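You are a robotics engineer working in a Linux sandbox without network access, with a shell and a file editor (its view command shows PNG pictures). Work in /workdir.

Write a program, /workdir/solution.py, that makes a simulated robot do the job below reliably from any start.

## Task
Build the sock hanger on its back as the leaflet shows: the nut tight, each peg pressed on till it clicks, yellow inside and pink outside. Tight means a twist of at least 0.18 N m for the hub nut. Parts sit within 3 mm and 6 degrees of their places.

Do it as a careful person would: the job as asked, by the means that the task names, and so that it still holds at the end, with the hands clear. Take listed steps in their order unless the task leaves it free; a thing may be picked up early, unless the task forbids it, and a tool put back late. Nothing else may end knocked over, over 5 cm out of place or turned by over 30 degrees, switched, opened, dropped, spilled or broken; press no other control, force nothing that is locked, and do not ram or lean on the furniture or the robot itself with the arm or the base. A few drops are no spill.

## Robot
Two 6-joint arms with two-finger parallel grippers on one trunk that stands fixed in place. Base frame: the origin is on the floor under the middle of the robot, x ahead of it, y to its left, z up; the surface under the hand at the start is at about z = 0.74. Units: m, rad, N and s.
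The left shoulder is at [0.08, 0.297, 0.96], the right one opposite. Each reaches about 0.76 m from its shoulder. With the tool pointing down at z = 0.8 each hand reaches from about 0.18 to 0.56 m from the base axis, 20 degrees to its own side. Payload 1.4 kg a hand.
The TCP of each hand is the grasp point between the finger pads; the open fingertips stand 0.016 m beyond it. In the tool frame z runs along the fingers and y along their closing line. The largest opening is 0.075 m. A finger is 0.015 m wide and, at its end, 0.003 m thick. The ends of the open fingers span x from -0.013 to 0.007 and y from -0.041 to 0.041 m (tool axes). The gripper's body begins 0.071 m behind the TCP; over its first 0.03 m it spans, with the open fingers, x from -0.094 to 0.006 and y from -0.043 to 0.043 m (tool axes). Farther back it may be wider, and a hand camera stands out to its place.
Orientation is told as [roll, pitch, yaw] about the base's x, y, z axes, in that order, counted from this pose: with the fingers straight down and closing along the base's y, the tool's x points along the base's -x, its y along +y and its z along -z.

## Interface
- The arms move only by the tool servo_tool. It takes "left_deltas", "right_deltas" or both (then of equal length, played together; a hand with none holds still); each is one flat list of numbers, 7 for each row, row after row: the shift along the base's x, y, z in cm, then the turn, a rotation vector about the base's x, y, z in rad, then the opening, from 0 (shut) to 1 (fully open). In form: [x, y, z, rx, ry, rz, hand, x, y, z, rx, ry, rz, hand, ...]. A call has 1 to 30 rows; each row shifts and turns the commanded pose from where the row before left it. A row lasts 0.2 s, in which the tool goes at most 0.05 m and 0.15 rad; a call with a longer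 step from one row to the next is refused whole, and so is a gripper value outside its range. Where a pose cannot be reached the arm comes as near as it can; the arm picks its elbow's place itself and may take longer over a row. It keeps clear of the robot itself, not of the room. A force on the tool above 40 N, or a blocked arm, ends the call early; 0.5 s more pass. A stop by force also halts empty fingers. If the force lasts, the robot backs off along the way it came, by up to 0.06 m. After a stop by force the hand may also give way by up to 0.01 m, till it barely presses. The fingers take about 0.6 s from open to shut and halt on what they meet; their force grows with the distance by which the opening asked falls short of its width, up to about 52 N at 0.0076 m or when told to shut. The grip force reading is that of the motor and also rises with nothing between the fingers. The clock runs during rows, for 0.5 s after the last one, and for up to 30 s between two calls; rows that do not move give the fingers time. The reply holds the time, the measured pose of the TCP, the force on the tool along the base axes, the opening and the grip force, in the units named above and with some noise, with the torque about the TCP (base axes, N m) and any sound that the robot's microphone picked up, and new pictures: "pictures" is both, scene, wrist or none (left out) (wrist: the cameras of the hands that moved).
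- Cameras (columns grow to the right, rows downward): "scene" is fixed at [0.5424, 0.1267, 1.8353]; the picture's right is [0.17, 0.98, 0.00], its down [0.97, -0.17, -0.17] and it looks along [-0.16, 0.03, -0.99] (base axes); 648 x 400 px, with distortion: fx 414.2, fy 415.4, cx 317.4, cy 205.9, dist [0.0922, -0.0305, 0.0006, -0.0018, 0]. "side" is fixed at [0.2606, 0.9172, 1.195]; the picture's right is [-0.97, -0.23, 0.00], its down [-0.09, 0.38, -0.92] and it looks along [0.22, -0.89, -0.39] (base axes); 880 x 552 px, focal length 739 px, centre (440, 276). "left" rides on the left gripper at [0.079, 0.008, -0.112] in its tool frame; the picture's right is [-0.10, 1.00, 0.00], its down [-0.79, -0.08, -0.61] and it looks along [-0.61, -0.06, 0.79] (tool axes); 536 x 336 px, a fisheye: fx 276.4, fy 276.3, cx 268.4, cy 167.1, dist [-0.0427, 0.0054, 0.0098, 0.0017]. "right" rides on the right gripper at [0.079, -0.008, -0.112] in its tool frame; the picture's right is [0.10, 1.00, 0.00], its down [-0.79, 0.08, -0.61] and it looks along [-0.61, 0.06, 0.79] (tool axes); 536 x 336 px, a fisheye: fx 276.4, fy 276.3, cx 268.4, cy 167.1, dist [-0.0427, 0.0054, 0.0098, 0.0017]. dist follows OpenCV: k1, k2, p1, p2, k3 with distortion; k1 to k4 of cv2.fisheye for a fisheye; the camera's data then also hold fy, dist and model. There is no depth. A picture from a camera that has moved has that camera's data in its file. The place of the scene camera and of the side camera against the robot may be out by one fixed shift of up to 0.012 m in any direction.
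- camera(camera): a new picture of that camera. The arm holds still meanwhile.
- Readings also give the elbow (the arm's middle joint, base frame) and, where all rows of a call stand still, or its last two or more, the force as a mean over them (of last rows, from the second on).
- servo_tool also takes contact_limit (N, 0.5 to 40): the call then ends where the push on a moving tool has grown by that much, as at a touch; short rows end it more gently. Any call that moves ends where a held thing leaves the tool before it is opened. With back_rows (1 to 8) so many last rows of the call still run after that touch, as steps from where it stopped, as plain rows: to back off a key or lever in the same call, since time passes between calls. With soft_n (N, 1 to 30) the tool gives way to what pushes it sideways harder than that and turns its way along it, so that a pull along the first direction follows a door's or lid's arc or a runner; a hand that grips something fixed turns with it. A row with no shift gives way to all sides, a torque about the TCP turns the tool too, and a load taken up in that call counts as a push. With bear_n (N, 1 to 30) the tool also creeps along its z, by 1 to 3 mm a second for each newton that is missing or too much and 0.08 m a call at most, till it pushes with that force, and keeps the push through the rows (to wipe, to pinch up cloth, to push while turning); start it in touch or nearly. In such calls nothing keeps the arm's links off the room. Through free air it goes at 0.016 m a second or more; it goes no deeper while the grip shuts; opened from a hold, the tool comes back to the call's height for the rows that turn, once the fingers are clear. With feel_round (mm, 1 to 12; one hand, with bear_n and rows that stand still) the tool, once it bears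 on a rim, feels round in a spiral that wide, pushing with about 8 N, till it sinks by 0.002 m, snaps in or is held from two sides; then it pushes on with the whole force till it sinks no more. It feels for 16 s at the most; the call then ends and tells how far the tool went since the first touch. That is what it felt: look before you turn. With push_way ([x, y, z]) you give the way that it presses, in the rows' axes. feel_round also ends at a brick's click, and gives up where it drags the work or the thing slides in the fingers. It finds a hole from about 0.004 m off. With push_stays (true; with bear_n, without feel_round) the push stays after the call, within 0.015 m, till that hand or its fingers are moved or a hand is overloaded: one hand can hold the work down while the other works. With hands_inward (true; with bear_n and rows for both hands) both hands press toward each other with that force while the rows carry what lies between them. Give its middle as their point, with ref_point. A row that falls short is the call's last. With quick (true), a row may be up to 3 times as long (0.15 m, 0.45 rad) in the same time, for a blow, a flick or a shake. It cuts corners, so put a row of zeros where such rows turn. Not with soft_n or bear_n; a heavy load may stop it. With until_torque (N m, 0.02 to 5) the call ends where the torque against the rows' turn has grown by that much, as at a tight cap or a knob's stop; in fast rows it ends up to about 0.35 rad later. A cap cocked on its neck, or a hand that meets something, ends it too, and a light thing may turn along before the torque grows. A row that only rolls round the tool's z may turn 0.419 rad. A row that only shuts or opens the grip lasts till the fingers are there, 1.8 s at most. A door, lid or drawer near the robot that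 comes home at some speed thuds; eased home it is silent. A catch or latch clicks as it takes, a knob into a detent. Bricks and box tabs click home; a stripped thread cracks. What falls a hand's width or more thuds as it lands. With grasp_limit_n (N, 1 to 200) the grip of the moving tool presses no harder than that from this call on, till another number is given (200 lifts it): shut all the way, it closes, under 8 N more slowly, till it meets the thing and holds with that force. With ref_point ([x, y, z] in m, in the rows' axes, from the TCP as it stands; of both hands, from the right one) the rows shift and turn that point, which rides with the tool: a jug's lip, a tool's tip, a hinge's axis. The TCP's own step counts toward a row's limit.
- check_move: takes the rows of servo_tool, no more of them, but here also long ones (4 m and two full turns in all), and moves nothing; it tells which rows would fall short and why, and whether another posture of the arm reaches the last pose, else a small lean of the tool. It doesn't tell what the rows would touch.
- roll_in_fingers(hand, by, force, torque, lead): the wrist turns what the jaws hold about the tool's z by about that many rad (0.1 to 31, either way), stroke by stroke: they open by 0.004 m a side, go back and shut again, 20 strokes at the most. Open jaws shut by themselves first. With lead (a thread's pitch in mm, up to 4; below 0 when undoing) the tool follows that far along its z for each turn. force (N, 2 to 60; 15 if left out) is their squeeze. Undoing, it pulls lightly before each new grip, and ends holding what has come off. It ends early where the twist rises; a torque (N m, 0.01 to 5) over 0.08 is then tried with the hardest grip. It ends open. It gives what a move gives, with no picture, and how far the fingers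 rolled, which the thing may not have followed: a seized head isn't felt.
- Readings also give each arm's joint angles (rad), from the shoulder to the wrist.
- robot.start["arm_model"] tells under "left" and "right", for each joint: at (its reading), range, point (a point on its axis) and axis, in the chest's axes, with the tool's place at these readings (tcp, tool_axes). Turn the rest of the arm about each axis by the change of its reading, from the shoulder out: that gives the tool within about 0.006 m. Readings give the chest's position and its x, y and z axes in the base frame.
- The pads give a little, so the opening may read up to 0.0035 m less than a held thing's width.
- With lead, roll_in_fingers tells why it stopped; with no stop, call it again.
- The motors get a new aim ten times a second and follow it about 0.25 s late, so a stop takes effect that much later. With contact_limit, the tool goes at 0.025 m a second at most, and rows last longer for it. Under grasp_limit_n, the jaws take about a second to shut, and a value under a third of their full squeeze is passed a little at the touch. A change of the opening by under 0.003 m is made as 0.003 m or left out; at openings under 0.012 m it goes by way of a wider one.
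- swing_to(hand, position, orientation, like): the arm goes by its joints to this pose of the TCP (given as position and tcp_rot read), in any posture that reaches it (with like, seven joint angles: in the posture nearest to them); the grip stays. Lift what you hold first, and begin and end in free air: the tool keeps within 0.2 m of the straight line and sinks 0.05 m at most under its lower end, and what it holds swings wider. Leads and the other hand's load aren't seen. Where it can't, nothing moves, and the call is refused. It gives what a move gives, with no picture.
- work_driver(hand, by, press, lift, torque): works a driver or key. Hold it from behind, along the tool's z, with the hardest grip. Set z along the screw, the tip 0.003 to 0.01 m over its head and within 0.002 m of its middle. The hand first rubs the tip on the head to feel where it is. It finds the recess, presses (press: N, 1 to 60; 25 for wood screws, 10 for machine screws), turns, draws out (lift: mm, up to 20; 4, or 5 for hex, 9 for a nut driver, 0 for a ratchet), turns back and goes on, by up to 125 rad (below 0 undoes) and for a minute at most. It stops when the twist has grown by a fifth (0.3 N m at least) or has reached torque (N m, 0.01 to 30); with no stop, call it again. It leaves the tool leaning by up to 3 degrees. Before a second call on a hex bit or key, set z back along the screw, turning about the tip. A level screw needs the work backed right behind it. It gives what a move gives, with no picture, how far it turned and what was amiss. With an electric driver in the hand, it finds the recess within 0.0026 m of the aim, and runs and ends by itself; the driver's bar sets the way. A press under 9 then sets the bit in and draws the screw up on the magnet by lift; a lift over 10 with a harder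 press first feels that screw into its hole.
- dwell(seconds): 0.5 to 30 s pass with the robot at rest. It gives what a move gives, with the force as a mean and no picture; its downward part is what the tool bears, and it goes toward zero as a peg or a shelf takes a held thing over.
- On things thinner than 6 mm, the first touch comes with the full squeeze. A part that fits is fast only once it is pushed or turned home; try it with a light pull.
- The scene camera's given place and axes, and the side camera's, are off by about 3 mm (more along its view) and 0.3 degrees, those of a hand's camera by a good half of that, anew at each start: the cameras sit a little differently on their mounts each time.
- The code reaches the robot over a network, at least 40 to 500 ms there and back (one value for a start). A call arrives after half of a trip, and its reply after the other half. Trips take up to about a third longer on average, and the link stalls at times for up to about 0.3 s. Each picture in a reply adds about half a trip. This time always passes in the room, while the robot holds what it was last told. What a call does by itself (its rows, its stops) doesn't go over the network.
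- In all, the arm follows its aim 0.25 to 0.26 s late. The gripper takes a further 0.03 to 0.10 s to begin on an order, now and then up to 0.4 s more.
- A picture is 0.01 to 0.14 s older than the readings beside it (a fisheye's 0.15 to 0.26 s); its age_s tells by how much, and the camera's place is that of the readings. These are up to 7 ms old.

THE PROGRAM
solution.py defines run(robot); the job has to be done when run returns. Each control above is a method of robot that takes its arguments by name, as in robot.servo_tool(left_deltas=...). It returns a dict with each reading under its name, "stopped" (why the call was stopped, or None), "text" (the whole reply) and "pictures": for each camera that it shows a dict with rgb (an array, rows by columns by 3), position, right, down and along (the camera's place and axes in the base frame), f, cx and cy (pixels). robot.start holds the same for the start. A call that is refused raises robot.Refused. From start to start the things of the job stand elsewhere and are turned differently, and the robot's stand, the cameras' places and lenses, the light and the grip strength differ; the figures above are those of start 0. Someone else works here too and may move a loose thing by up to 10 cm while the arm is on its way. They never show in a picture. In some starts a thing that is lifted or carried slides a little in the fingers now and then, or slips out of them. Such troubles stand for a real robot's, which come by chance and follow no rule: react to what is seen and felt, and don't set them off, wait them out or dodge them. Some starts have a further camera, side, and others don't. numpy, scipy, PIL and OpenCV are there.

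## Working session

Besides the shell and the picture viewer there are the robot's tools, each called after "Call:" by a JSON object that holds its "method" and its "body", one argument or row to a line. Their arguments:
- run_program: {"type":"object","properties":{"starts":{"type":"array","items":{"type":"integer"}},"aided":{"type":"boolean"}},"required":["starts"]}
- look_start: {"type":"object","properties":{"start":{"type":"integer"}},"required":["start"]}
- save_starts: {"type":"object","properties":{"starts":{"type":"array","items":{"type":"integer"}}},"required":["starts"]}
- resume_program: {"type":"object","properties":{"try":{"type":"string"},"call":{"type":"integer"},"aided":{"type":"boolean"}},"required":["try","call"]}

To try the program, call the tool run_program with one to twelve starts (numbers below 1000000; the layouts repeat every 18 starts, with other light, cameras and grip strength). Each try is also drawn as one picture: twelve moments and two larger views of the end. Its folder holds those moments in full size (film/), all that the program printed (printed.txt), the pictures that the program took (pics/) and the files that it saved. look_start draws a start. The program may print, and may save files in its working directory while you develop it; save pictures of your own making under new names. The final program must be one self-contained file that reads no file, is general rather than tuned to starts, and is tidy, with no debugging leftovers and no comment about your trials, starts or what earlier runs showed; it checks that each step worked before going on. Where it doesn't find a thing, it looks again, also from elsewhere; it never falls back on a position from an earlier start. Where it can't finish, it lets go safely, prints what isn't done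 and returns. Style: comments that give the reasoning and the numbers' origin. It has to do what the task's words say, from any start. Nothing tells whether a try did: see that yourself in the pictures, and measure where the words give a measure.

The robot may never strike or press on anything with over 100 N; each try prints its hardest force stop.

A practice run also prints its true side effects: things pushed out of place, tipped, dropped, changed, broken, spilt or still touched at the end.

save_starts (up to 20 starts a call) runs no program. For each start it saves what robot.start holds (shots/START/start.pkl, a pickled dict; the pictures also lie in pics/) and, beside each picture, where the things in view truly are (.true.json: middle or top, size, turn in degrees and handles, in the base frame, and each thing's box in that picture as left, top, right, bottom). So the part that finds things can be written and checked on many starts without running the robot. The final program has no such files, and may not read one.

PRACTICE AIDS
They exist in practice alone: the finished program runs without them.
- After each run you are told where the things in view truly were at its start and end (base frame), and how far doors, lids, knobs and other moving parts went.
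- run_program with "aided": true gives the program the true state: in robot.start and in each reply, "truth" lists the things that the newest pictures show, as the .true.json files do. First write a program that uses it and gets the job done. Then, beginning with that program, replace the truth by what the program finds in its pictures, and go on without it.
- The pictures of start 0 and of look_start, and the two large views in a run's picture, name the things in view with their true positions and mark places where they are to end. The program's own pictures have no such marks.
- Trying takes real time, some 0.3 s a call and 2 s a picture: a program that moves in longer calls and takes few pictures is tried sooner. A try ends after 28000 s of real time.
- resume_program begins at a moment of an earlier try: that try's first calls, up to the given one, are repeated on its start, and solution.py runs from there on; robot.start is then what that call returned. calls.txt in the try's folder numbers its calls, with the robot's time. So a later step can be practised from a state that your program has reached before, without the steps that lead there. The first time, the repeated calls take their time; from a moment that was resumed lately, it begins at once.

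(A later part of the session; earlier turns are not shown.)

Call:
{"method": "run_program", "body": {
  "starts": [0,1,2,4,5,6,8,9,10,11,15,16]
}}

```text
start 0: the program ran to its end; ended at 33 s after 13 calls; force stops 0; side effects: none; picture: runs/007_start0/film.png
truly, at the start (base frame, m): hanger hub middle [0.435, 0.118, 0.766], turned -95.0 degrees; hanger arm middle [0.343, 0.228, 0.759], turned 167.0 degrees; hanger arm middle [0.424, 0.275, 0.759], turned 0.0 degrees; hanger arm middle [0.402, -0.036, 0.759], turned 103.0 degrees; hanger arm middle [0.424, -0.125, 0.759], turned 0.0 degrees; hanger hook middle [0.556, -0.16, 0.755], turned 73.0 degrees; clamp disc middle [0.647, 0.386, 0.746], turned -11.0 degrees; hub nut middle [0.544, 0.386, 0.754], turned -84.0 degrees; yellow hanger peg middle [0.42, 0.385, 0.78], turned -90.0 degrees; yellow hanger peg middle [0.48, 0.445, 0.78], turned -90.0 degrees; yellow hanger peg middle [0.42, -0.185, 0.78], turned -90.0 degrees; yellow hanger peg middle [0.48, -0.245, 0.78], turned -90.0 degrees; pink hanger peg middle [0.48, 0.385, 0.78], turned -90.0 degrees; pink hanger peg middle [0.42, 0.445, 0.78], turned -90.0 degrees; pink hanger peg middle [0.48, -0.185, 0.78], turned -90.0 degrees; pink hanger peg middle [0.42, -0.245, 0.78], turned -90.0 degrees
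truly, at the end (base frame, m): hanger hub middle [0.435, 0.118, 0.766], turned -95.0 degrees; hanger arm middle [0.343, 0.228, 0.759], turned 167.0 degrees; hanger arm middle [0.424, 0.275, 0.759], turned 0.0 degrees; hanger arm middle [0.402, -0.036, 0.759], turned 103.0 degrees; hanger arm middle [0.424, -0.125, 0.759], turned 0.0 degrees; hanger hook middle [0.556, -0.16, 0.755], turned 73.0 degrees; clamp disc middle [0.647, 0.386, 0.746], turned -11.0 degrees; hub nut middle [0.544, 0.386, 0.754], turned -84.0 degrees; yellow hanger peg middle [0.42, 0.385, 0.78], turned -90.0 degrees; yellow hanger peg middle [0.48, 0.445, 0.78], turned -90.0 degrees; yellow hanger peg middle [0.42, -0.185, 0.78], turned -90.0 degrees; yellow hanger peg middle [0.48, -0.245, 0.78], turned -90.0 degrees; pink hanger peg middle [0.48, 0.385, 0.78], turned -90.0 degrees; pink hanger peg middle [0.42, 0.445, 0.78], turned -90.0 degrees; pink hanger peg middle [0.48, -0.185, 0.78], turned -90.0 degrees; pink hanger peg middle [0.42, -0.245, 0.78], turned -90.0 degrees
mat 0.4630447328090668 0.09743058681488037 (0.807705819606781, 0.26675108075141907) 89.98596954345703
left 0.1 0.1 [0.52 0.22 0.92] 0.15 t: 12.4
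left_position: [0.519, 0.2229, 0.9233]
left_tcp_rot: [0.002, -0.152, -0.541]
left_wrist_force: [3.7, -0.5, 0.0]
left_torque: [0.02, 0.03, 0.02]
left_width: 0.0751
left_gripper_force: 0.1
left_joint angles: [0.182, 0.874, 0.0, 0.784, 1.34, 1.52, -0.356]
left_elbow: [0.2788, 0.26, 1.1288]
right_position: [0.2575, -0.581, 1.0023]
right_tcp_rot: [-0.002, -0.009, -0.944]
right_wrist_force: [-1.
right 0.1 0.33 [ 0.52 -0.22  0.92] 0.15 t: 23.8
left_position: [0.2596, 0.5752, 0.9987]
left_tcp_rot: [0.001, -0.011, 0.953]
left_wrist_force: [-0.3, -1.3, -0.5]
left_torque: [0.0, -0.01, 0.02]
left_width: 0.0751
left_gripper_force: 0.1
left_joint angles: [-0.944, 0.44, 0.0, 1.21, 1.482, 1.573, 0.009]
left_elbow: [0.138, 0.4071, 1.199]
right_position: [0.5195, -0.2181, 0.9269]
right_tcp_rot: [0.0, -0.152, -0.293]
right_wrist_force: [-3.

start 1: the program ran to its end; ended at 38 s after 13 calls; force stops 0; side effects: none; picture: runs/007_start1/film.png
truly, at the start (base frame, m): hanger hub middle [0.356, -0.074, 0.766], turned -155.0 degrees; hanger arm middle [0.424, 0.125, 0.759], turned 0.0 degrees; hanger arm middle [0.424, 0.075, 0.759], turned 0.0 degrees; hanger arm middle [0.374, -0.231, 0.759], turned -13.0 degrees; hanger arm middle [0.379, -0.289, 0.759], turned -176.0 degrees; hanger hook middle [0.543, -0.258, 0.755], turned -40.0 degrees; clamp disc middle [0.555, 0.115, 0.753], turned -90.0 degrees; hub nut middle [0.528, 0.308, 0.754], turned -123.0 degrees; yellow hanger peg middle [0.42, 0.185, 0.78], turned -90.0 degrees; yellow hanger peg middle [0.48, 0.245, 0.78], turned -90.0 degrees; yellow hanger peg middle [0.42, -0.385, 0.78], turned -90.0 degrees; yellow hanger peg middle [0.48, -0.445, 0.78], turned -90.0 degrees; pink hanger peg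 middle [0.48, 0.185, 0.78], turned -90.0 degrees; pink hanger peg middle [0.42, 0.245, 0.78], turned -90.0 degrees; pink hanger peg middle [0.48, -0.385, 0.78], turned -90.0 degrees; pink hanger peg middle [0.42, -0.445, 0.78], turned -90.0 degrees
truly, at the end (base frame, m): hanger hub middle [0.356, -0.074, 0.766], turned -155.0 degrees; hanger arm middle [0.424, 0.125, 0.759], turned 0.0 degrees; hanger arm middle [0.424, 0.075, 0.759], turned 0.0 degrees; hanger arm middle [0.374, -0.231, 0.759], turned -13.0 degrees; hanger arm middle [0.379, -0.289, 0.759], turned -176.0 degrees; hanger hook middle [0.543, -0.258, 0.755], turned -40.0 degrees; clamp disc middle [0.555, 0.115, 0.753], turned -90.0 degrees; hub nut middle [0.528, 0.308, 0.754], turned -123.0 degrees; yellow hanger peg middle [0.42, 0.185, 0.78], turned -90.0 degrees; yellow hanger peg middle [0.48, 0.245, 0.78], turned -90.0 degrees; yellow hanger peg middle [0.42, -0.385, 0.78], turned -90.0 degrees; yellow hanger peg middle [0.48, -0.445, 0.78], turned -90.0 degrees; pink hanger peg middle [0.48, 0.185, 0.78], turned -90.0 degrees; pink hanger peg middle [0.42, 0.245, 0.78], turned -90.0 degrees; pink hanger peg middle [0.48, -0.385, 0.78], turned -90.0 degrees; pink hanger peg middle [0.42, -0.445, 0.78], turned -90.0 degrees
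mat 0.4511999487876892 -0.10767671465873718 (0.2670525908470154, 0.8076485991477966) 0.06785529106855392

start 2: the program ran to its end; ended at 33 s after 13 calls; force stops 0; side effects: none; picture: runs/007_start2/film.png
truly, at the start (base frame, m): hanger hub middle [0.495, -0.012, 0.766], turned 165.0 degrees; hanger arm middle [0.354, 0.235, 0.759], turned 6.0 degrees; hanger arm middle [0.374, 0.175, 0.759], turned 0.0 degrees; hanger arm middle [0.341, -0.163, 0.759], turned -22.0 degrees; hanger arm middle [0.374, -0.225, 0.759], turned 0.0 degrees; hanger hook middle [0.576, -0.265, 0.752], turned -171.0 degrees; clamp disc middle [0.588, 0.273, 0.75], turned 152.0 degrees; hub nut middle [0.533, 0.365, 0.754], turned 95.0 degrees; yellow hanger peg middle [0.37, 0.285, 0.78], turned -90.0 degrees; yellow hanger peg middle [0.43, 0.345, 0.78], turned -90.0 degrees; yellow hanger peg middle [0.37, -0.285, 0.78], turned -90.0 degrees; yellow hanger peg middle [0.43, -0.345, 0.78], turned -90.0 degrees; pink hanger peg middle [0.43, 0.285, 0.78], turned -90.0 degrees; pink hanger peg middle [0.37, 0.345, 0.78], turned -90.0 degrees; pink hanger peg middle [0.43, -0.285, 0.78], turned -90.0 degrees; pink hanger peg middle [0.37, -0.345, 0.78], turned -90.0 degrees
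truly, at the end (base frame, m): hanger hub middle [0.495, -0.012, 0.766], turned 165.0 degrees; hanger arm middle [0.354, 0.235, 0.759], turned 6.0 degrees; hanger arm middle [0.374, 0.175, 0.759], turned 0.0 degrees; hanger arm middle [0.341, -0.163, 0.759], turned -22.0 degrees; hanger arm middle [0.374, -0.225, 0.759], turned 0.0 degrees; hanger hook middle [0.576, -0.265, 0.752], turned -171.0 degrees; clamp disc middle [0.588, 0.273, 0.75], turned 152.0 degrees; hub nut middle [0.533, 0.365, 0.754], turned 95.0 degrees; yellow hanger peg middle [0.37, 0.285, 0.78], turned -90.0 degrees; yellow hanger peg middle [0.43, 0.345, 0.78], turned -90.0 degrees; yellow hanger peg middle [0.37, -0.285, 0.78], turned -90.0 degrees; yellow hanger peg middle [0.43, -0.345, 0.78], turned -90.0 degrees; pink hanger peg middle [0.43, 0.285, 0.78], turned -90.0 degrees; pink hanger peg middle [0.37, 0.345, 0.78], turned -90.0 degrees; pink hanger peg middle [0.43, -0.285, 0.78], turned -90.0 degrees; pink hanger peg middle [0.37, -0.345, 0.78], turned -90.0 degrees
mat 0.4148706793785095 -0.003346353769302368 (0.26531893014907837, 0.8082065582275391) 0.18553891777992249

start 4: the program ran to its end; ended at 34 s after 13 calls; force stops 0; side effects: none; picture: runs/007_start4/film.png
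truly, at the start (base frame, m): hanger hub middle [0.564, -0.06, 0.766], turned -118.0 degrees; hanger arm middle [0.356, 0.156, 0.746], turned -84.0 degrees; hanger arm middle [0.474, 0.175, 0.759], turned 0.0 degrees; hanger arm middle [0.453, -0.2, 0.759], turned 10.0 degrees; hanger arm middle [0.551, -0.147, 0.759], turned -1.0 degrees; hanger hook middle [0.605, -0.245, 0.755], turned -90.0 degrees; clamp disc middle [0.687, 0.292, 0.75], turned 166.0 degrees; hub nut middle [0.464, 0.417, 0.751], turned 29.0 degrees; yellow hanger peg middle [0.47, 0.285, 0.78], turned -90.0 degrees; yellow hanger peg middle [0.53, 0.345, 0.78], turned -90.0 degrees; yellow hanger peg middle [0.47, -0.285, 0.78], turned -90.0 degrees; yellow hanger peg middle [0.53, -0.345, 0.78], turned -90.0 degrees; pink hanger peg middle [0.53, 0.285, 0.78], turned -90.0 degrees; pink hanger peg middle [0.47, 0.345, 0.78], turned -90.0 degrees; pink hanger peg middle [0.53, -0.285, 0.78], turned -90.0 degrees; pink hanger peg middle [0.47, -0.345, 0.78], turned -90.0 degrees
truly, at the end (base frame, m): hanger hub middle [0.564, -0.06, 0.766], turned -118.0 degrees; hanger arm middle [0.356, 0.156, 0.746], turned -84.0 degrees; hanger arm middle [0.474, 0.175, 0.759], turned 0.0 degrees; hanger arm middle [0.453, -0.2, 0.759], turned 10.0 degrees; hanger arm middle [0.551, -0.147, 0.759], turned -1.0 degrees; hanger hook middle [0.605, -0.245, 0.755], turned -90.0 degrees; clamp disc middle [0.687, 0.292, 0.75], turned 166.0 degrees; hub nut middle [0.464, 0.417, 0.751], turned 29.0 degrees; yellow hanger peg middle [0.47, 0.285, 0.78], turned -90.0 degrees; yellow hanger peg middle [0.53, 0.345, 0.78], turned -90.0 degrees; yellow hanger peg middle [0.47, -0.285, 0.78], turned -90.0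 degrees; yellow hanger peg middle [0.53, -0.345, 0.78], turned -90.0 degrees; pink hanger peg middle [0.53, 0.285, 0.78], turned -90.0 degrees; pink hanger peg middle [0.47, 0.345, 0.78], turned -90.0 degrees; pink hanger peg middle [0.53, -0.285, 0.78], turned -90.0 degrees; pink hanger peg middle [0.47, -0.345, 0.78], turned -90.0 degrees
mat 0.5106249451637268 0.001972883939743042 (0.8134888410568237, 0.2688491642475128) 89.83282470703125
right -0.08 0.1 [ 0.41 -0.1   0.93] 0 t: 29.6
left_position: [0.2603, 0.5816, 0.9991]
left_tcp_rot: [0.004, -0.004, 0.955]
left_wrist_force: [0.3, 0.8, -0.5]
left_torque: [0.03, -0.01, 0.01]
left_width: 0.075
left_gripper_force: 0.0
left_joint angles: [-0.951, 0.475, 0.0, 1.157, 1.506, 1.574, 0.003]
left_elbow: [0.1421, 0.4151, 1.1952]
right_position: [0.4113, -0.0968, 0.9277]
right_tcp_rot: [0.003, 0.0, 0.101]
right_wrist_force: [4.7

start 5: the program ran to its end; ended at 34 s after 13 calls; force stops 0; side effects: none; picture: runs/007_start5/film.png
truly, at the start (base frame, m): hanger hub middle [0.531, 0.088, 0.766], turned -89.0 degrees; hanger arm middle [0.389, 0.063, 0.759], turned -85.0 degrees; hanger arm middle [0.474, 0.175, 0.759], turned 0.0 degrees; hanger arm middle [0.549, -0.15, 0.759], turned 10.0 degrees; hanger arm middle [0.382, -0.197, 0.759], turned -86.0 degrees; hanger hook middle [0.605, -0.245, 0.755], turned -90.0 degrees; clamp disc middle [0.6, 0.204, 0.753], turned 5.0 degrees; hub nut middle [0.574, 0.372, 0.754], turned 72.0 degrees; yellow hanger peg middle [0.47, 0.285, 0.78], turned -90.0 degrees; yellow hanger peg middle [0.53, 0.345, 0.78], turned -90.0 degrees; yellow hanger peg middle [0.47, -0.285, 0.78], turned -90.0 degrees; yellow hanger peg middle [0.53, -0.345,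 0.78], turned -90.0 degrees; pink hanger peg middle [0.53, 0.285, 0.78], turned -90.0 degrees; pink hanger peg middle [0.47, 0.345, 0.78], turned -90.0 degrees; pink hanger peg middle [0.53, -0.285, 0.78], turned -90.0 degrees; pink hanger peg middle [0.47, -0.345, 0.78], turned -90.0 degrees
truly, at the end (base frame, m): hanger hub middle [0.531, 0.088, 0.766], turned -89.0 degrees; hanger arm middle [0.389, 0.063, 0.759], turned -85.0 degrees; hanger arm middle [0.474, 0.175, 0.759], turned 0.0 degrees; hanger arm middle [0.549, -0.15, 0.759], turned 10.0 degrees; hanger arm middle [0.382, -0.197, 0.759], turned -86.0 degrees; hanger hook middle [0.605, -0.245, 0.755], turned -90.0 degrees; clamp disc middle [0.6, 0.204, 0.753], turned 5.0 degrees; hub nut middle [0.574, 0.372, 0.754], turned 72.0 degrees; yellow hanger peg middle [0.47, 0.285, 0.78], turned -90.0 degrees; yellow hanger peg middle [0.53, 0.345, 0.78], turned -90.0 degrees; yellow hanger peg middle [0.47, -0.285, 0.78], turned -90.0 degrees; yellow hanger peg middle [0.53, -0.345, 0.78], turned -90.0 degrees; pink hanger peg middle [0.53, 0.285, 0.78], turned -90.0 degrees; pink hanger peg middle [0.47, 0.345, 0.78], turned -90.0 degrees; pink hanger peg middle [0.53, -0.285, 0.78], turned -90.0 degrees; pink hanger peg middle [0.47, -0.345, 0.78], turned -90.0 degrees
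mat 0.5224103927612305 0.00979161262512207 (0.8076634407043457, 0.26759156584739685) 89.80473327636719

start 6: the program ran to its end; ended at 38 s after 13 calls; force stops 0; side effects: none; picture: runs/007_start6/film.png
truly, at the start (base frame, m): hanger hub middle [0.459, -0.022, 0.766], turned 50.0 degrees; hanger arm middle [0.334, 0.277, 0.759], turned 21.0 degrees; hanger arm middle [0.374, 0.225, 0.759], turned 0.0 degrees; hanger arm middle [0.305, -0.144, 0.759], turned 172.0 degrees; hanger arm middle [0.286, 0.14, 0.759], turned 165.0 degrees; hanger hook middle [0.505, -0.195, 0.755], turned -90.0 degrees; clamp disc middle [0.505, 0.265, 0.753], turned -90.0 degrees; hub nut middle [0.539, 0.421, 0.754], turned 176.0 degrees; yellow hanger peg middle [0.37, 0.335, 0.78], turned -90.0 degrees; yellow hanger peg middle [0.43, 0.395, 0.78], turned -90.0 degrees; yellow hanger peg middle [0.37, -0.235, 0.78], turned -90.0 degrees; yellow hanger peg middle [0.43, -0.295, 0.78], turned -90.0 degrees; pink hanger peg middle [0.43, 0.335, 0.78], turned -90.0 degrees; pink hanger peg middle [0.37, 0.395, 0.78], turned -90.0 degrees; pink hanger peg middle [0.43, -0.235, 0.78], turned -90.0 degrees; pink hanger peg middle [0.37, -0.295, 0.78], turned -90.0 degrees
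truly, at the end (base frame, m): hanger hub middle [0.459, -0.022, 0.766], turned 50.0 degrees; hanger arm middle [0.334, 0.277, 0.759], turned 21.0 degrees; hanger arm middle [0.374, 0.225, 0.759], turned 0.0 degrees; hanger arm middle [0.305, -0.144, 0.759], turned 172.0 degrees; hanger arm middle [0.286, 0.14, 0.759], turned 165.0 degrees; hanger hook middle [0.505, -0.195, 0.755], turned -90.0 degrees; clamp disc middle [0.505, 0.265, 0.753], turned -90.0 degrees; hub nut middle [0.539, 0.421, 0.754], turned 176.0 degrees; yellow hanger peg middle [0.37, 0.335, 0.78], turned -90.0 degrees; yellow hanger peg middle [0.43, 0.395, 0.78], turned -90.0 degrees; yellow hanger peg middle [0.37, -0.235, 0.78], turned -90.0 degrees; yellow hanger peg middle [0.43, -0.295, 0.78], turned -90.0 degrees; pink hanger peg middle [0.43, 0.335, 0.78], turned -90.0 degrees; pink hanger peg middle [0.37, 0.395, 0.78], turned -90.0 degrees; pink hanger peg middle [0.43, -0.235, 0.78], turned -90.0 degrees; pink hanger peg middle [0.37, -0.295, 0.78], turned -90.0 degrees
mat 0.4146883487701416 0.056968092918395996 (0.2734595537185669, 0.8204208016395569) 0.11900307238101959

start 8: the program ran to its end; ended at 40 s after 13 calls; force stops 0; side effects: none; picture: runs/007_start8/film.png
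truly, at the start (base frame, m): hanger hub middle [0.469, -0.157, 0.766], turned -92.0 degrees; hanger arm middle [0.347, 0.087, 0.759], turned -176.0 degrees; hanger arm middle [0.424, 0.125, 0.759], turned 0.0 degrees; hanger arm middle [0.424, -0.225, 0.759], turned 0.0 degrees; hanger arm middle [0.339, -0.117, 0.759], turned -86.0 degrees; hanger hook middle [0.555, -0.295, 0.755], turned -90.0 degrees; clamp disc middle [0.555, 0.165, 0.753], turned -90.0 degrees; hub nut middle [0.443, 0.367, 0.75], turned -17.0 degrees; yellow hanger peg middle [0.42, 0.235, 0.78], turned -90.0 degrees; yellow hanger peg middle [0.48, 0.295, 0.78], turned -90.0 degrees; yellow hanger peg middle [0.42, -0.335, 0.78], turned -90.0 degrees; yellow hanger peg middle [0.48, -0.395, 0.78], turned -90.0 degrees; pink hanger peg middle [0.48, 0.235, 0.78], turned -90.0 degrees; pink hanger peg middle [0.42, 0.295, 0.78], turned -90.0 degrees; pink hanger peg middle [0.48, -0.335, 0.78], turned -90.0 degrees; pink hanger peg middle [0.42, -0.395, 0.78], turned -90.0 degrees
truly, at the end (base frame, m): hanger hub middle [0.469, -0.157, 0.766], turned -92.0 degrees; hanger arm middle [0.347, 0.087, 0.759], turned -176.0 degrees; hanger arm middle [0.424, 0.125, 0.759], turned 0.0 degrees; hanger arm middle [0.424, -0.225, 0.759], turned 0.0 degrees; hanger arm middle [0.339, -0.117, 0.759], turned -86.0 degrees; hanger hook middle [0.555, -0.295, 0.755], turned -90.0 degrees; clamp disc middle [0.555, 0.165, 0.753], turned -90.0 degrees; hub nut middle [0.443, 0.367, 0.75], turned -17.0 degrees; yellow hanger peg middle [0.42, 0.235, 0.78], turned -90.0 degrees; yellow hanger peg middle [0.48, 0.295, 0.78], turned -90.0 degrees; yellow hanger peg middle [0.42, -0.335, 0.78], turned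 -90.0 degrees; yellow hanger peg middle [0.48, -0.395, 0.78], turned -90.0 degrees; pink hanger peg middle [0.48, 0.235, 0.78], turned -90.0 degrees; pink hanger peg middle [0.42, 0.295, 0.78], turned -90.0 degrees; pink hanger peg middle [0.48, -0.335, 0.78], turned -90.0 degrees; pink hanger peg middle [0.42, -0.395, 0.78], turned -90.0 degrees
mat 0.46163496375083923 -0.05645722150802612 (0.2698121666908264, 0.8140621781349182) 0.14623698592185974

start 9: the program ran to its end; ended at 41 s after 13 calls; force stops 0; side effects: none; picture: runs/007_start9/film.png
truly, at the start (base frame, m): hanger hub middle [0.429, 0.088, 0.766], turned 2.0 degrees; hanger arm middle [0.225, -0.01, 0.759], turned -123.0 degrees; hanger arm middle [0.324, 0.175, 0.759], turned 0.0 degrees; hanger arm middle [0.271, -0.166, 0.759], turned -5.0 degrees; hanger arm middle [0.307, -0.246, 0.759], turned -178.0 degrees; hanger hook middle [0.455, -0.245, 0.755], turned -90.0 degrees; clamp disc middle [0.452, 0.239, 0.753], turned -178.0 degrees; hub nut middle [0.261, 0.303, 0.754], turned -2.0 degrees; yellow hanger peg middle [0.32, 0.285, 0.78], turned -90.0 degrees; yellow hanger peg middle [0.38, 0.345, 0.78], turned -90.0 degrees; yellow hanger peg middle [0.32, -0.285, 0.78], turned -90.0 degrees; yellow hanger peg middle [0.38, -0.345, 0.78], turned -90.0 degrees; pink hanger peg middle [0.38, 0.285, 0.78], turned -90.0 degrees; pink hanger peg middle [0.32, 0.345, 0.78], turned -90.0 degrees; pink hanger peg middle [0.38, -0.285, 0.78], turned -90.0 degrees; pink hanger peg middle [0.32, -0.345, 0.78], turned -90.0 degrees
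truly, at the end (base frame, m): hanger hub middle [0.429, 0.088, 0.766], turned 2.0 degrees; hanger arm middle [0.225, -0.01, 0.759], turned -123.0 degrees; hanger arm middle [0.324, 0.175, 0.759], turned 0.0 degrees; hanger arm middle [0.271, -0.166, 0.759], turned -5.0 degrees; hanger arm middle [0.307, -0.246, 0.759], turned -178.0 degrees; hanger hook middle [0.455, -0.245, 0.755], turned -90.0 degrees; clamp disc middle [0.452, 0.239, 0.753], turned -178.0 degrees; hub nut middle [0.261, 0.303, 0.754], turned -2.0 degrees; yellow hanger peg middle [0.32, 0.285, 0.78], turned -90.0 degrees; yellow hanger peg middle [0.38, 0.345, 0.78], turned -90.0 degrees; yellow hanger peg middle [0.32, -0.285, 0.78], turned -90.0 degrees; yellow hanger peg middle [0.38, -0.345, 0.78], turned -90.0 degrees; pink hanger peg middle [0.38, 0.285, 0.78], turned -90.0 degrees; pink hanger peg middle [0.32, 0.345, 0.78], turned -90.0 degrees; pink hanger peg middle [0.38, -0.285, 0.78], turned -90.0 degrees; pink hanger peg middle [0.32, -0.345, 0.78], turned -90.0 degrees
mat 0.3657435178756714 -0.0021072328090667725 (0.2680545747280121, 0.8130276799201965) 0.3398081362247467
right 0.1 0.33 [ 0.44 -0.33  0.93] 0 t: 30.5
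left_position: [0.258, 0.582, 1.0008]
left_tcp_rot: [0.005, -0.007, 0.954]
left_wrist_force: [-1.7, -1.5, -0.4]
left_torque: [0.03, 0.0, 0.01]
left_width: 0.075
left_gripper_force: 0.1
left_joint angles: [-0.956, 0.466, 0.0, 1.162, 1.506, 1.576, -0.002]
left_elbow: [0.1399, 0.413, 1.1959]
right_position: [0.4498, -0.3267, 0.9289]
right_tcp_rot: [0.0, 0.0, -0.297]
right_wrist_force: [-3.4,

start 10: the program ran to its end; ended at 32 s after 13 calls; force stops 0; side effects: none; picture: runs/007_start10/film.png
truly, at the start (base frame, m): hanger hub middle [0.308, 0.081, 0.766], turned -13.0 degrees; hanger arm middle [0.374, 0.275, 0.759], turned 0.0 degrees; hanger arm middle [0.374, 0.225, 0.759], turned 0.0 degrees; hanger arm middle [0.298, -0.105, 0.759], turned -172.0 degrees; hanger arm middle [0.454, -0.097, 0.759], turned 31.0 degrees; hanger hook middle [0.532, -0.213, 0.755], turned -175.0 degrees; clamp disc middle [0.505, 0.265, 0.753], turned -90.0 degrees; hub nut middle [0.47, 0.466, 0.751], turned -120.0 degrees; yellow hanger peg middle [0.37, 0.335, 0.78], turned -90.0 degrees; yellow hanger peg middle [0.43, 0.395, 0.78], turned -90.0 degrees; yellow hanger peg middle [0.37, -0.235, 0.78], turned -90.0 degrees; yellow hanger peg middle [0.43, -0.295, 0.78], turned -90.0 degrees; pink hanger peg middle [0.43, 0.335, 0.78], turned -90.0 degrees; pink hanger peg middle [0.37, 0.395, 0.78], turned -90.0 degrees; pink hanger peg middle [0.43, -0.235, 0.78], turned -90.0 degrees; pink hanger peg middle [0.37, -0.295, 0.78], turned -90.0 degrees
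truly, at the end (base frame, m): hanger hub middle [0.308, 0.081, 0.766], turned -13.0 degrees; hanger arm middle [0.374, 0.275, 0.759], turned 0.0 degrees; hanger arm middle [0.374, 0.225, 0.759], turned 0.0 degrees; hanger arm middle [0.298, -0.105, 0.759], turned -172.0 degrees; hanger arm middle [0.454, -0.097, 0.759], turned 31.0 degrees; hanger hook middle [0.532, -0.213, 0.755], turned -175.0 degrees; clamp disc middle [0.505, 0.265, 0.753], turned -90.0 degrees; hub nut middle [0.47, 0.466, 0.751], turned -120.0 degrees; yellow hanger peg middle [0.37, 0.335, 0.78], turned -90.0 degrees; yellow hanger peg middle [0.43, 0.395, 0.78], turned -90.0 degrees; yellow hanger peg middle [0.37, -0.235, 0.78], turned -90.0 degrees; yellow hanger peg middle [0.43, -0.295, 0.78], turned -90.0 degrees; pink hanger peg middle [0.43, 0.335, 0.78], turned -90.0 degrees; pink hanger peg middle [0.37, 0.395, 0.78], turned -90.0 degrees; pink hanger peg middle [0.43, -0.235, 0.78], turned -90.0 degrees; pink hanger peg middle [0.37, -0.295, 0.78], turned -90.0 degrees
mat 0.4155293107032776 0.05219122767448425 (0.8099669814109802, 0.2677637040615082) 89.95085906982422
right 0.1 0.1 [ 0.47 -0.07  0.92] 0.15 t: 25.6
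left_position: [0.2625, 0.5804, 0.9999]
left_tcp_rot: [0.005, -0.007, 0.951]
left_wrist_force: [-1.7, -2.4, 0.3]
left_torque: [0.07, 0.03, 0.0]
left_width: 0.0751
left_gripper_force: 0.1
left_joint angles: [-0.944, 0.473, 0.0, 1.155, 1.506, 1.576, 0.007]
left_elbow: [0.1421, 0.414, 1.1952]
right_position: [0.4725, -0.0778, 0.9222]
right_tcp_rot: [-0.002, -0.155, 0.541]
right_wrist_force: [

start 11: the program ran to its end; ended at 35 s after 13 calls; force stops 0; side effects: none; picture: runs/007_start11/film.png
truly, at the start (base frame, m): hanger hub middle [0.441, 0.055, 0.766], turned 122.0 degrees; hanger arm middle [0.274, 0.105, 0.759], turned -128.0 degrees; hanger arm middle [0.374, 0.225, 0.759], turned 0.0 degrees; hanger arm middle [0.282, -0.195, 0.759], turned -50.0 degrees; hanger arm middle [0.282, -0.023, 0.759], turned 140.0 degrees; hanger hook middle [0.508, -0.143, 0.755], turned -88.0 degrees; clamp disc middle [0.505, 0.265, 0.753], turned -90.0 degrees; hub nut middle [0.309, 0.374, 0.754], turned 102.0 degrees; yellow hanger peg middle [0.37, 0.335, 0.78], turned -90.0 degrees; yellow hanger peg middle [0.43, 0.395, 0.78], turned -90.0 degrees; yellow hanger peg middle [0.37, -0.235, 0.78], turned -90.0 degrees; yellow hanger peg middle [0.43, -0.295, 0.78], turned -90.0 degrees; pink hanger peg middle [0.43, 0.335, 0.78], turned -90.0 degrees; pink hanger peg middle [0.37, 0.395, 0.78], turned -90.0 degrees; pink hanger peg middle [0.43, -0.235, 0.78], turned -90.0 degrees; pink hanger peg middle [0.37, -0.295, 0.78], turned -90.0 degrees
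truly, at the end (base frame, m): hanger hub middle [0.441, 0.055, 0.766], turned 122.0 degrees; hanger arm middle [0.274, 0.105, 0.759], turned -128.0 degrees; hanger arm middle [0.374, 0.225, 0.759], turned 0.0 degrees; hanger arm middle [0.282, -0.195, 0.759], turned -50.0 degrees; hanger arm middle [0.282, -0.023, 0.759], turned 140.0 degrees; hanger hook middle [0.508, -0.143, 0.755], turned -88.0 degrees; clamp disc middle [0.505, 0.265, 0.753], turned -90.0 degrees; hub nut middle [0.309, 0.374, 0.754], turned 102.0 degrees; yellow hanger peg middle [0.37, 0.335, 0.78], turned -90.0 degrees; yellow hanger peg middle [0.43, 0.395, 0.78], turned -90.0 degrees; yellow hanger peg middle [0.37, -0.235, 0.78], turned -90.0 degrees; yellow hanger peg middle [0.43, -0.295, 0.78], turned -90.0 degrees; pink hanger peg middle [0.43, 0.335, 0.78], turned -90.0 degrees; pink hanger peg middle [0.37, 0.395, 0.78], turned -90.0 degrees; pink hanger peg middle [0.43, -0.235, 0.78], turned -90.0 degrees; pink hanger peg middle [0.37, -0.295, 0.78], turned -90.0 degrees
mat 0.411195307970047 0.0491679310798645 (0.815770149230957, 0.26941683888435364) 89.75629425048828
left 0.1 0.33 [0.46 0.36 0.92] 0.15 t: 12.6
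left_position: [0.4592, 0.3595, 0.9237]
left_tcp_rot: [0.0, -0.153, 0.293]
left_wrist_force: [-0.7, 0.1, 0.4]
left_torque: [-0.03, 0.01, -0.04]
left_width: 0.0749
left_gripper_force: 0.1
left_joint angles: [-0.154, 0.552, 0.0, 1.326, 1.112, 1.593, 0.138]
left_elbow: [0.2159, 0.324, 1.1852]
right_position: [0.258, -0.5797, 1.0003]
right_tcp_rot: [0.0, -0.005, -0.954]
right_wrist_force: [-1.
right 0.1 0.1 [ 0.47 -0.08  0.92] 0.15 t: 28.3
left_position: [0.2577, 0.5786, 1.001]
left_tcp_rot: [0.002, -0.01, 0.948]
left_wrist_force: [-0.5, -1.1, -0.6]
left_torque: [0.01, -0.01, 0.01]
left_width: 0.0749
left_gripper_force: 0.0
left_joint angles: [-0.953, 0.45, 0.0, 1.185, 1.496, 1.573, -0.003]
left_elbow: [0.1378, 0.4099, 1.198]
right_position: [0.4696, -0.0791, 0.9239]
right_tcp_rot: [-0.002, -0.16, 0.543]
right_wrist_force: [

start 15: the program ran to its end; ended at 36 s after 13 calls; force stops 0; side effects: none; picture: runs/007_start15/film.png
truly, at the start (base frame, m): hanger hub middle [0.378, 0.023, 0.766], turned -179.0 degrees; hanger arm middle [0.374, 0.275, 0.759], turned 0.0 degrees; hanger arm middle [0.374, 0.225, 0.759], turned 0.0 degrees; hanger arm middle [0.27, 0.006, 0.758], turned 124.0 degrees; hanger arm middle [0.301, -0.159, 0.759], turned 177.0 degrees; hanger hook middle [0.505, -0.195, 0.755], turned -90.0 degrees; clamp disc middle [0.507, 0.29, 0.753], turned 97.0 degrees; hub nut middle [0.307, 0.423, 0.754], turned -54.0 degrees; yellow hanger peg middle [0.37, 0.335, 0.78], turned -90.0 degrees; yellow hanger peg middle [0.43, 0.395, 0.78], turned -90.0 degrees; yellow hanger peg middle [0.37, -0.235, 0.78], turned -90.0 degrees; yellow hanger peg middle [0.43, -0.295, 0.78], turned -90.0 degrees; pink hanger peg middle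 [0.43, 0.335, 0.78], turned -90.0 degrees; pink hanger peg middle [0.37, 0.395, 0.78], turned -90.0 degrees; pink hanger peg middle [0.43, -0.235, 0.78], turned -90.0 degrees; pink hanger peg middle [0.37, -0.295, 0.78], turned -90.0 degrees
truly, at the end (base frame, m): hanger hub middle [0.378, 0.023, 0.766], turned -179.0 degrees; hanger arm middle [0.374, 0.275, 0.759], turned 0.0 degrees; hanger arm middle [0.374, 0.225, 0.759], turned 0.0 degrees; hanger arm middle [0.27, 0.006, 0.758], turned 124.0 degrees; hanger arm middle [0.301, -0.159, 0.759], turned 177.0 degrees; hanger hook middle [0.505, -0.195, 0.755], turned -90.0 degrees; clamp disc middle [0.507, 0.29, 0.753], turned 97.0 degrees; hub nut middle [0.307, 0.423, 0.754], turned -54.0 degrees; yellow hanger peg middle [0.37, 0.335, 0.78], turned -90.0 degrees; yellow hanger peg middle [0.43, 0.395, 0.78], turned -90.0 degrees; yellow hanger peg middle [0.37, -0.235, 0.78], turned -90.0 degrees; yellow hanger peg middle [0.43, -0.295, 0.78], turned -90.0 degrees; pink hanger peg middle [0.43, 0.335, 0.78], turned -90.0 degrees; pink hanger peg middle [0.37, 0.395, 0.78], turned -90.0 degrees; pink hanger peg middle [0.43, -0.235, 0.78], turned -90.0 degrees; pink hanger peg middle [0.37, -0.295, 0.78], turned -90.0 degrees
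mat 0.41276490688323975 0.05687648057937622 (0.8118913173675537, 0.2673177719116211) 89.78036499023438

start 16: the program ran to its end; ended at 35 s after 13 calls; force stops 0; side effects: none; picture: runs/007_start16/film.png
truly, at the start (base frame, m): hanger hub middle [0.248, 0.007, 0.766], turned 154.0 degrees; hanger arm middle [0.311, 0.273, 0.759], turned 0.0 degrees; hanger arm middle [0.311, 0.223, 0.759], turned 0.0 degrees; hanger arm middle [0.233, 0.119, 0.759], turned -28.0 degrees; hanger arm middle [0.308, -0.177, 0.759], turned 0.0 degrees; hanger hook middle [0.439, -0.198, 0.755], turned -90.0 degrees; clamp disc middle [0.442, 0.262, 0.753], turned -90.0 degrees; hub nut middle [0.446, 0.399, 0.754], turned -111.0 degrees; yellow hanger peg middle [0.307, 0.333, 0.78], turned -90.0 degrees; yellow hanger peg middle [0.368, 0.392, 0.78], turned -90.0 degrees; yellow hanger peg middle [0.304, -0.237, 0.78], turned -90.0 degrees; yellow hanger peg middle [0.363, -0.298, 0.78], turned -90.0 degrees; pink hanger peg middle [0.367, 0.332, 0.78], turned -90.0 degrees; pink hanger peg middle [0.308, 0.393, 0.78], turned -90.0 degrees; pink hanger peg middle [0.364, -0.238, 0.78], turned -90.0 degrees; pink hanger peg middle [0.303, -0.297, 0.78], turned -90.0 degrees
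truly, at the end (base frame, m): hanger hub middle [0.248, 0.007, 0.766], turned 154.0 degrees; hanger arm middle [0.311, 0.273, 0.759], turned 0.0 degrees; hanger arm middle [0.311, 0.223, 0.759], turned 0.0 degrees; hanger arm middle [0.233, 0.119, 0.759], turned -28.0 degrees; hanger arm middle [0.308, -0.177, 0.759], turned 0.0 degrees; hanger hook middle [0.439, -0.198, 0.755], turned -90.0 degrees; clamp disc middle [0.442, 0.262, 0.753], turned -90.0 degrees; hub nut middle [0.446, 0.399, 0.754], turned -111.0 degrees; yellow hanger peg middle [0.307, 0.333, 0.78], turned -90.0 degrees; yellow hanger peg middle [0.368, 0.392, 0.78], turned -90.0 degrees; yellow hanger peg middle [0.304, -0.237, 0.78], turned -90.0 degrees; yellow hanger peg middle [0.363, -0.298, 0.78], turned -90.0 degrees; pink hanger peg middle [0.367, 0.332, 0.78], turned -90.0 degrees; pink hanger peg middle [0.308, 0.393, 0.78], turned -90.0 degrees; pink hanger peg middle [0.364, -0.238, 0.78], turned -90.0 degrees; pink hanger peg middle [0.303, -0.297, 0.78], turned -90.0 degrees
mat 0.3601769208908081 0.04891720414161682 (0.817358672618866, 0.27090984582901) 89.7802963256836
```

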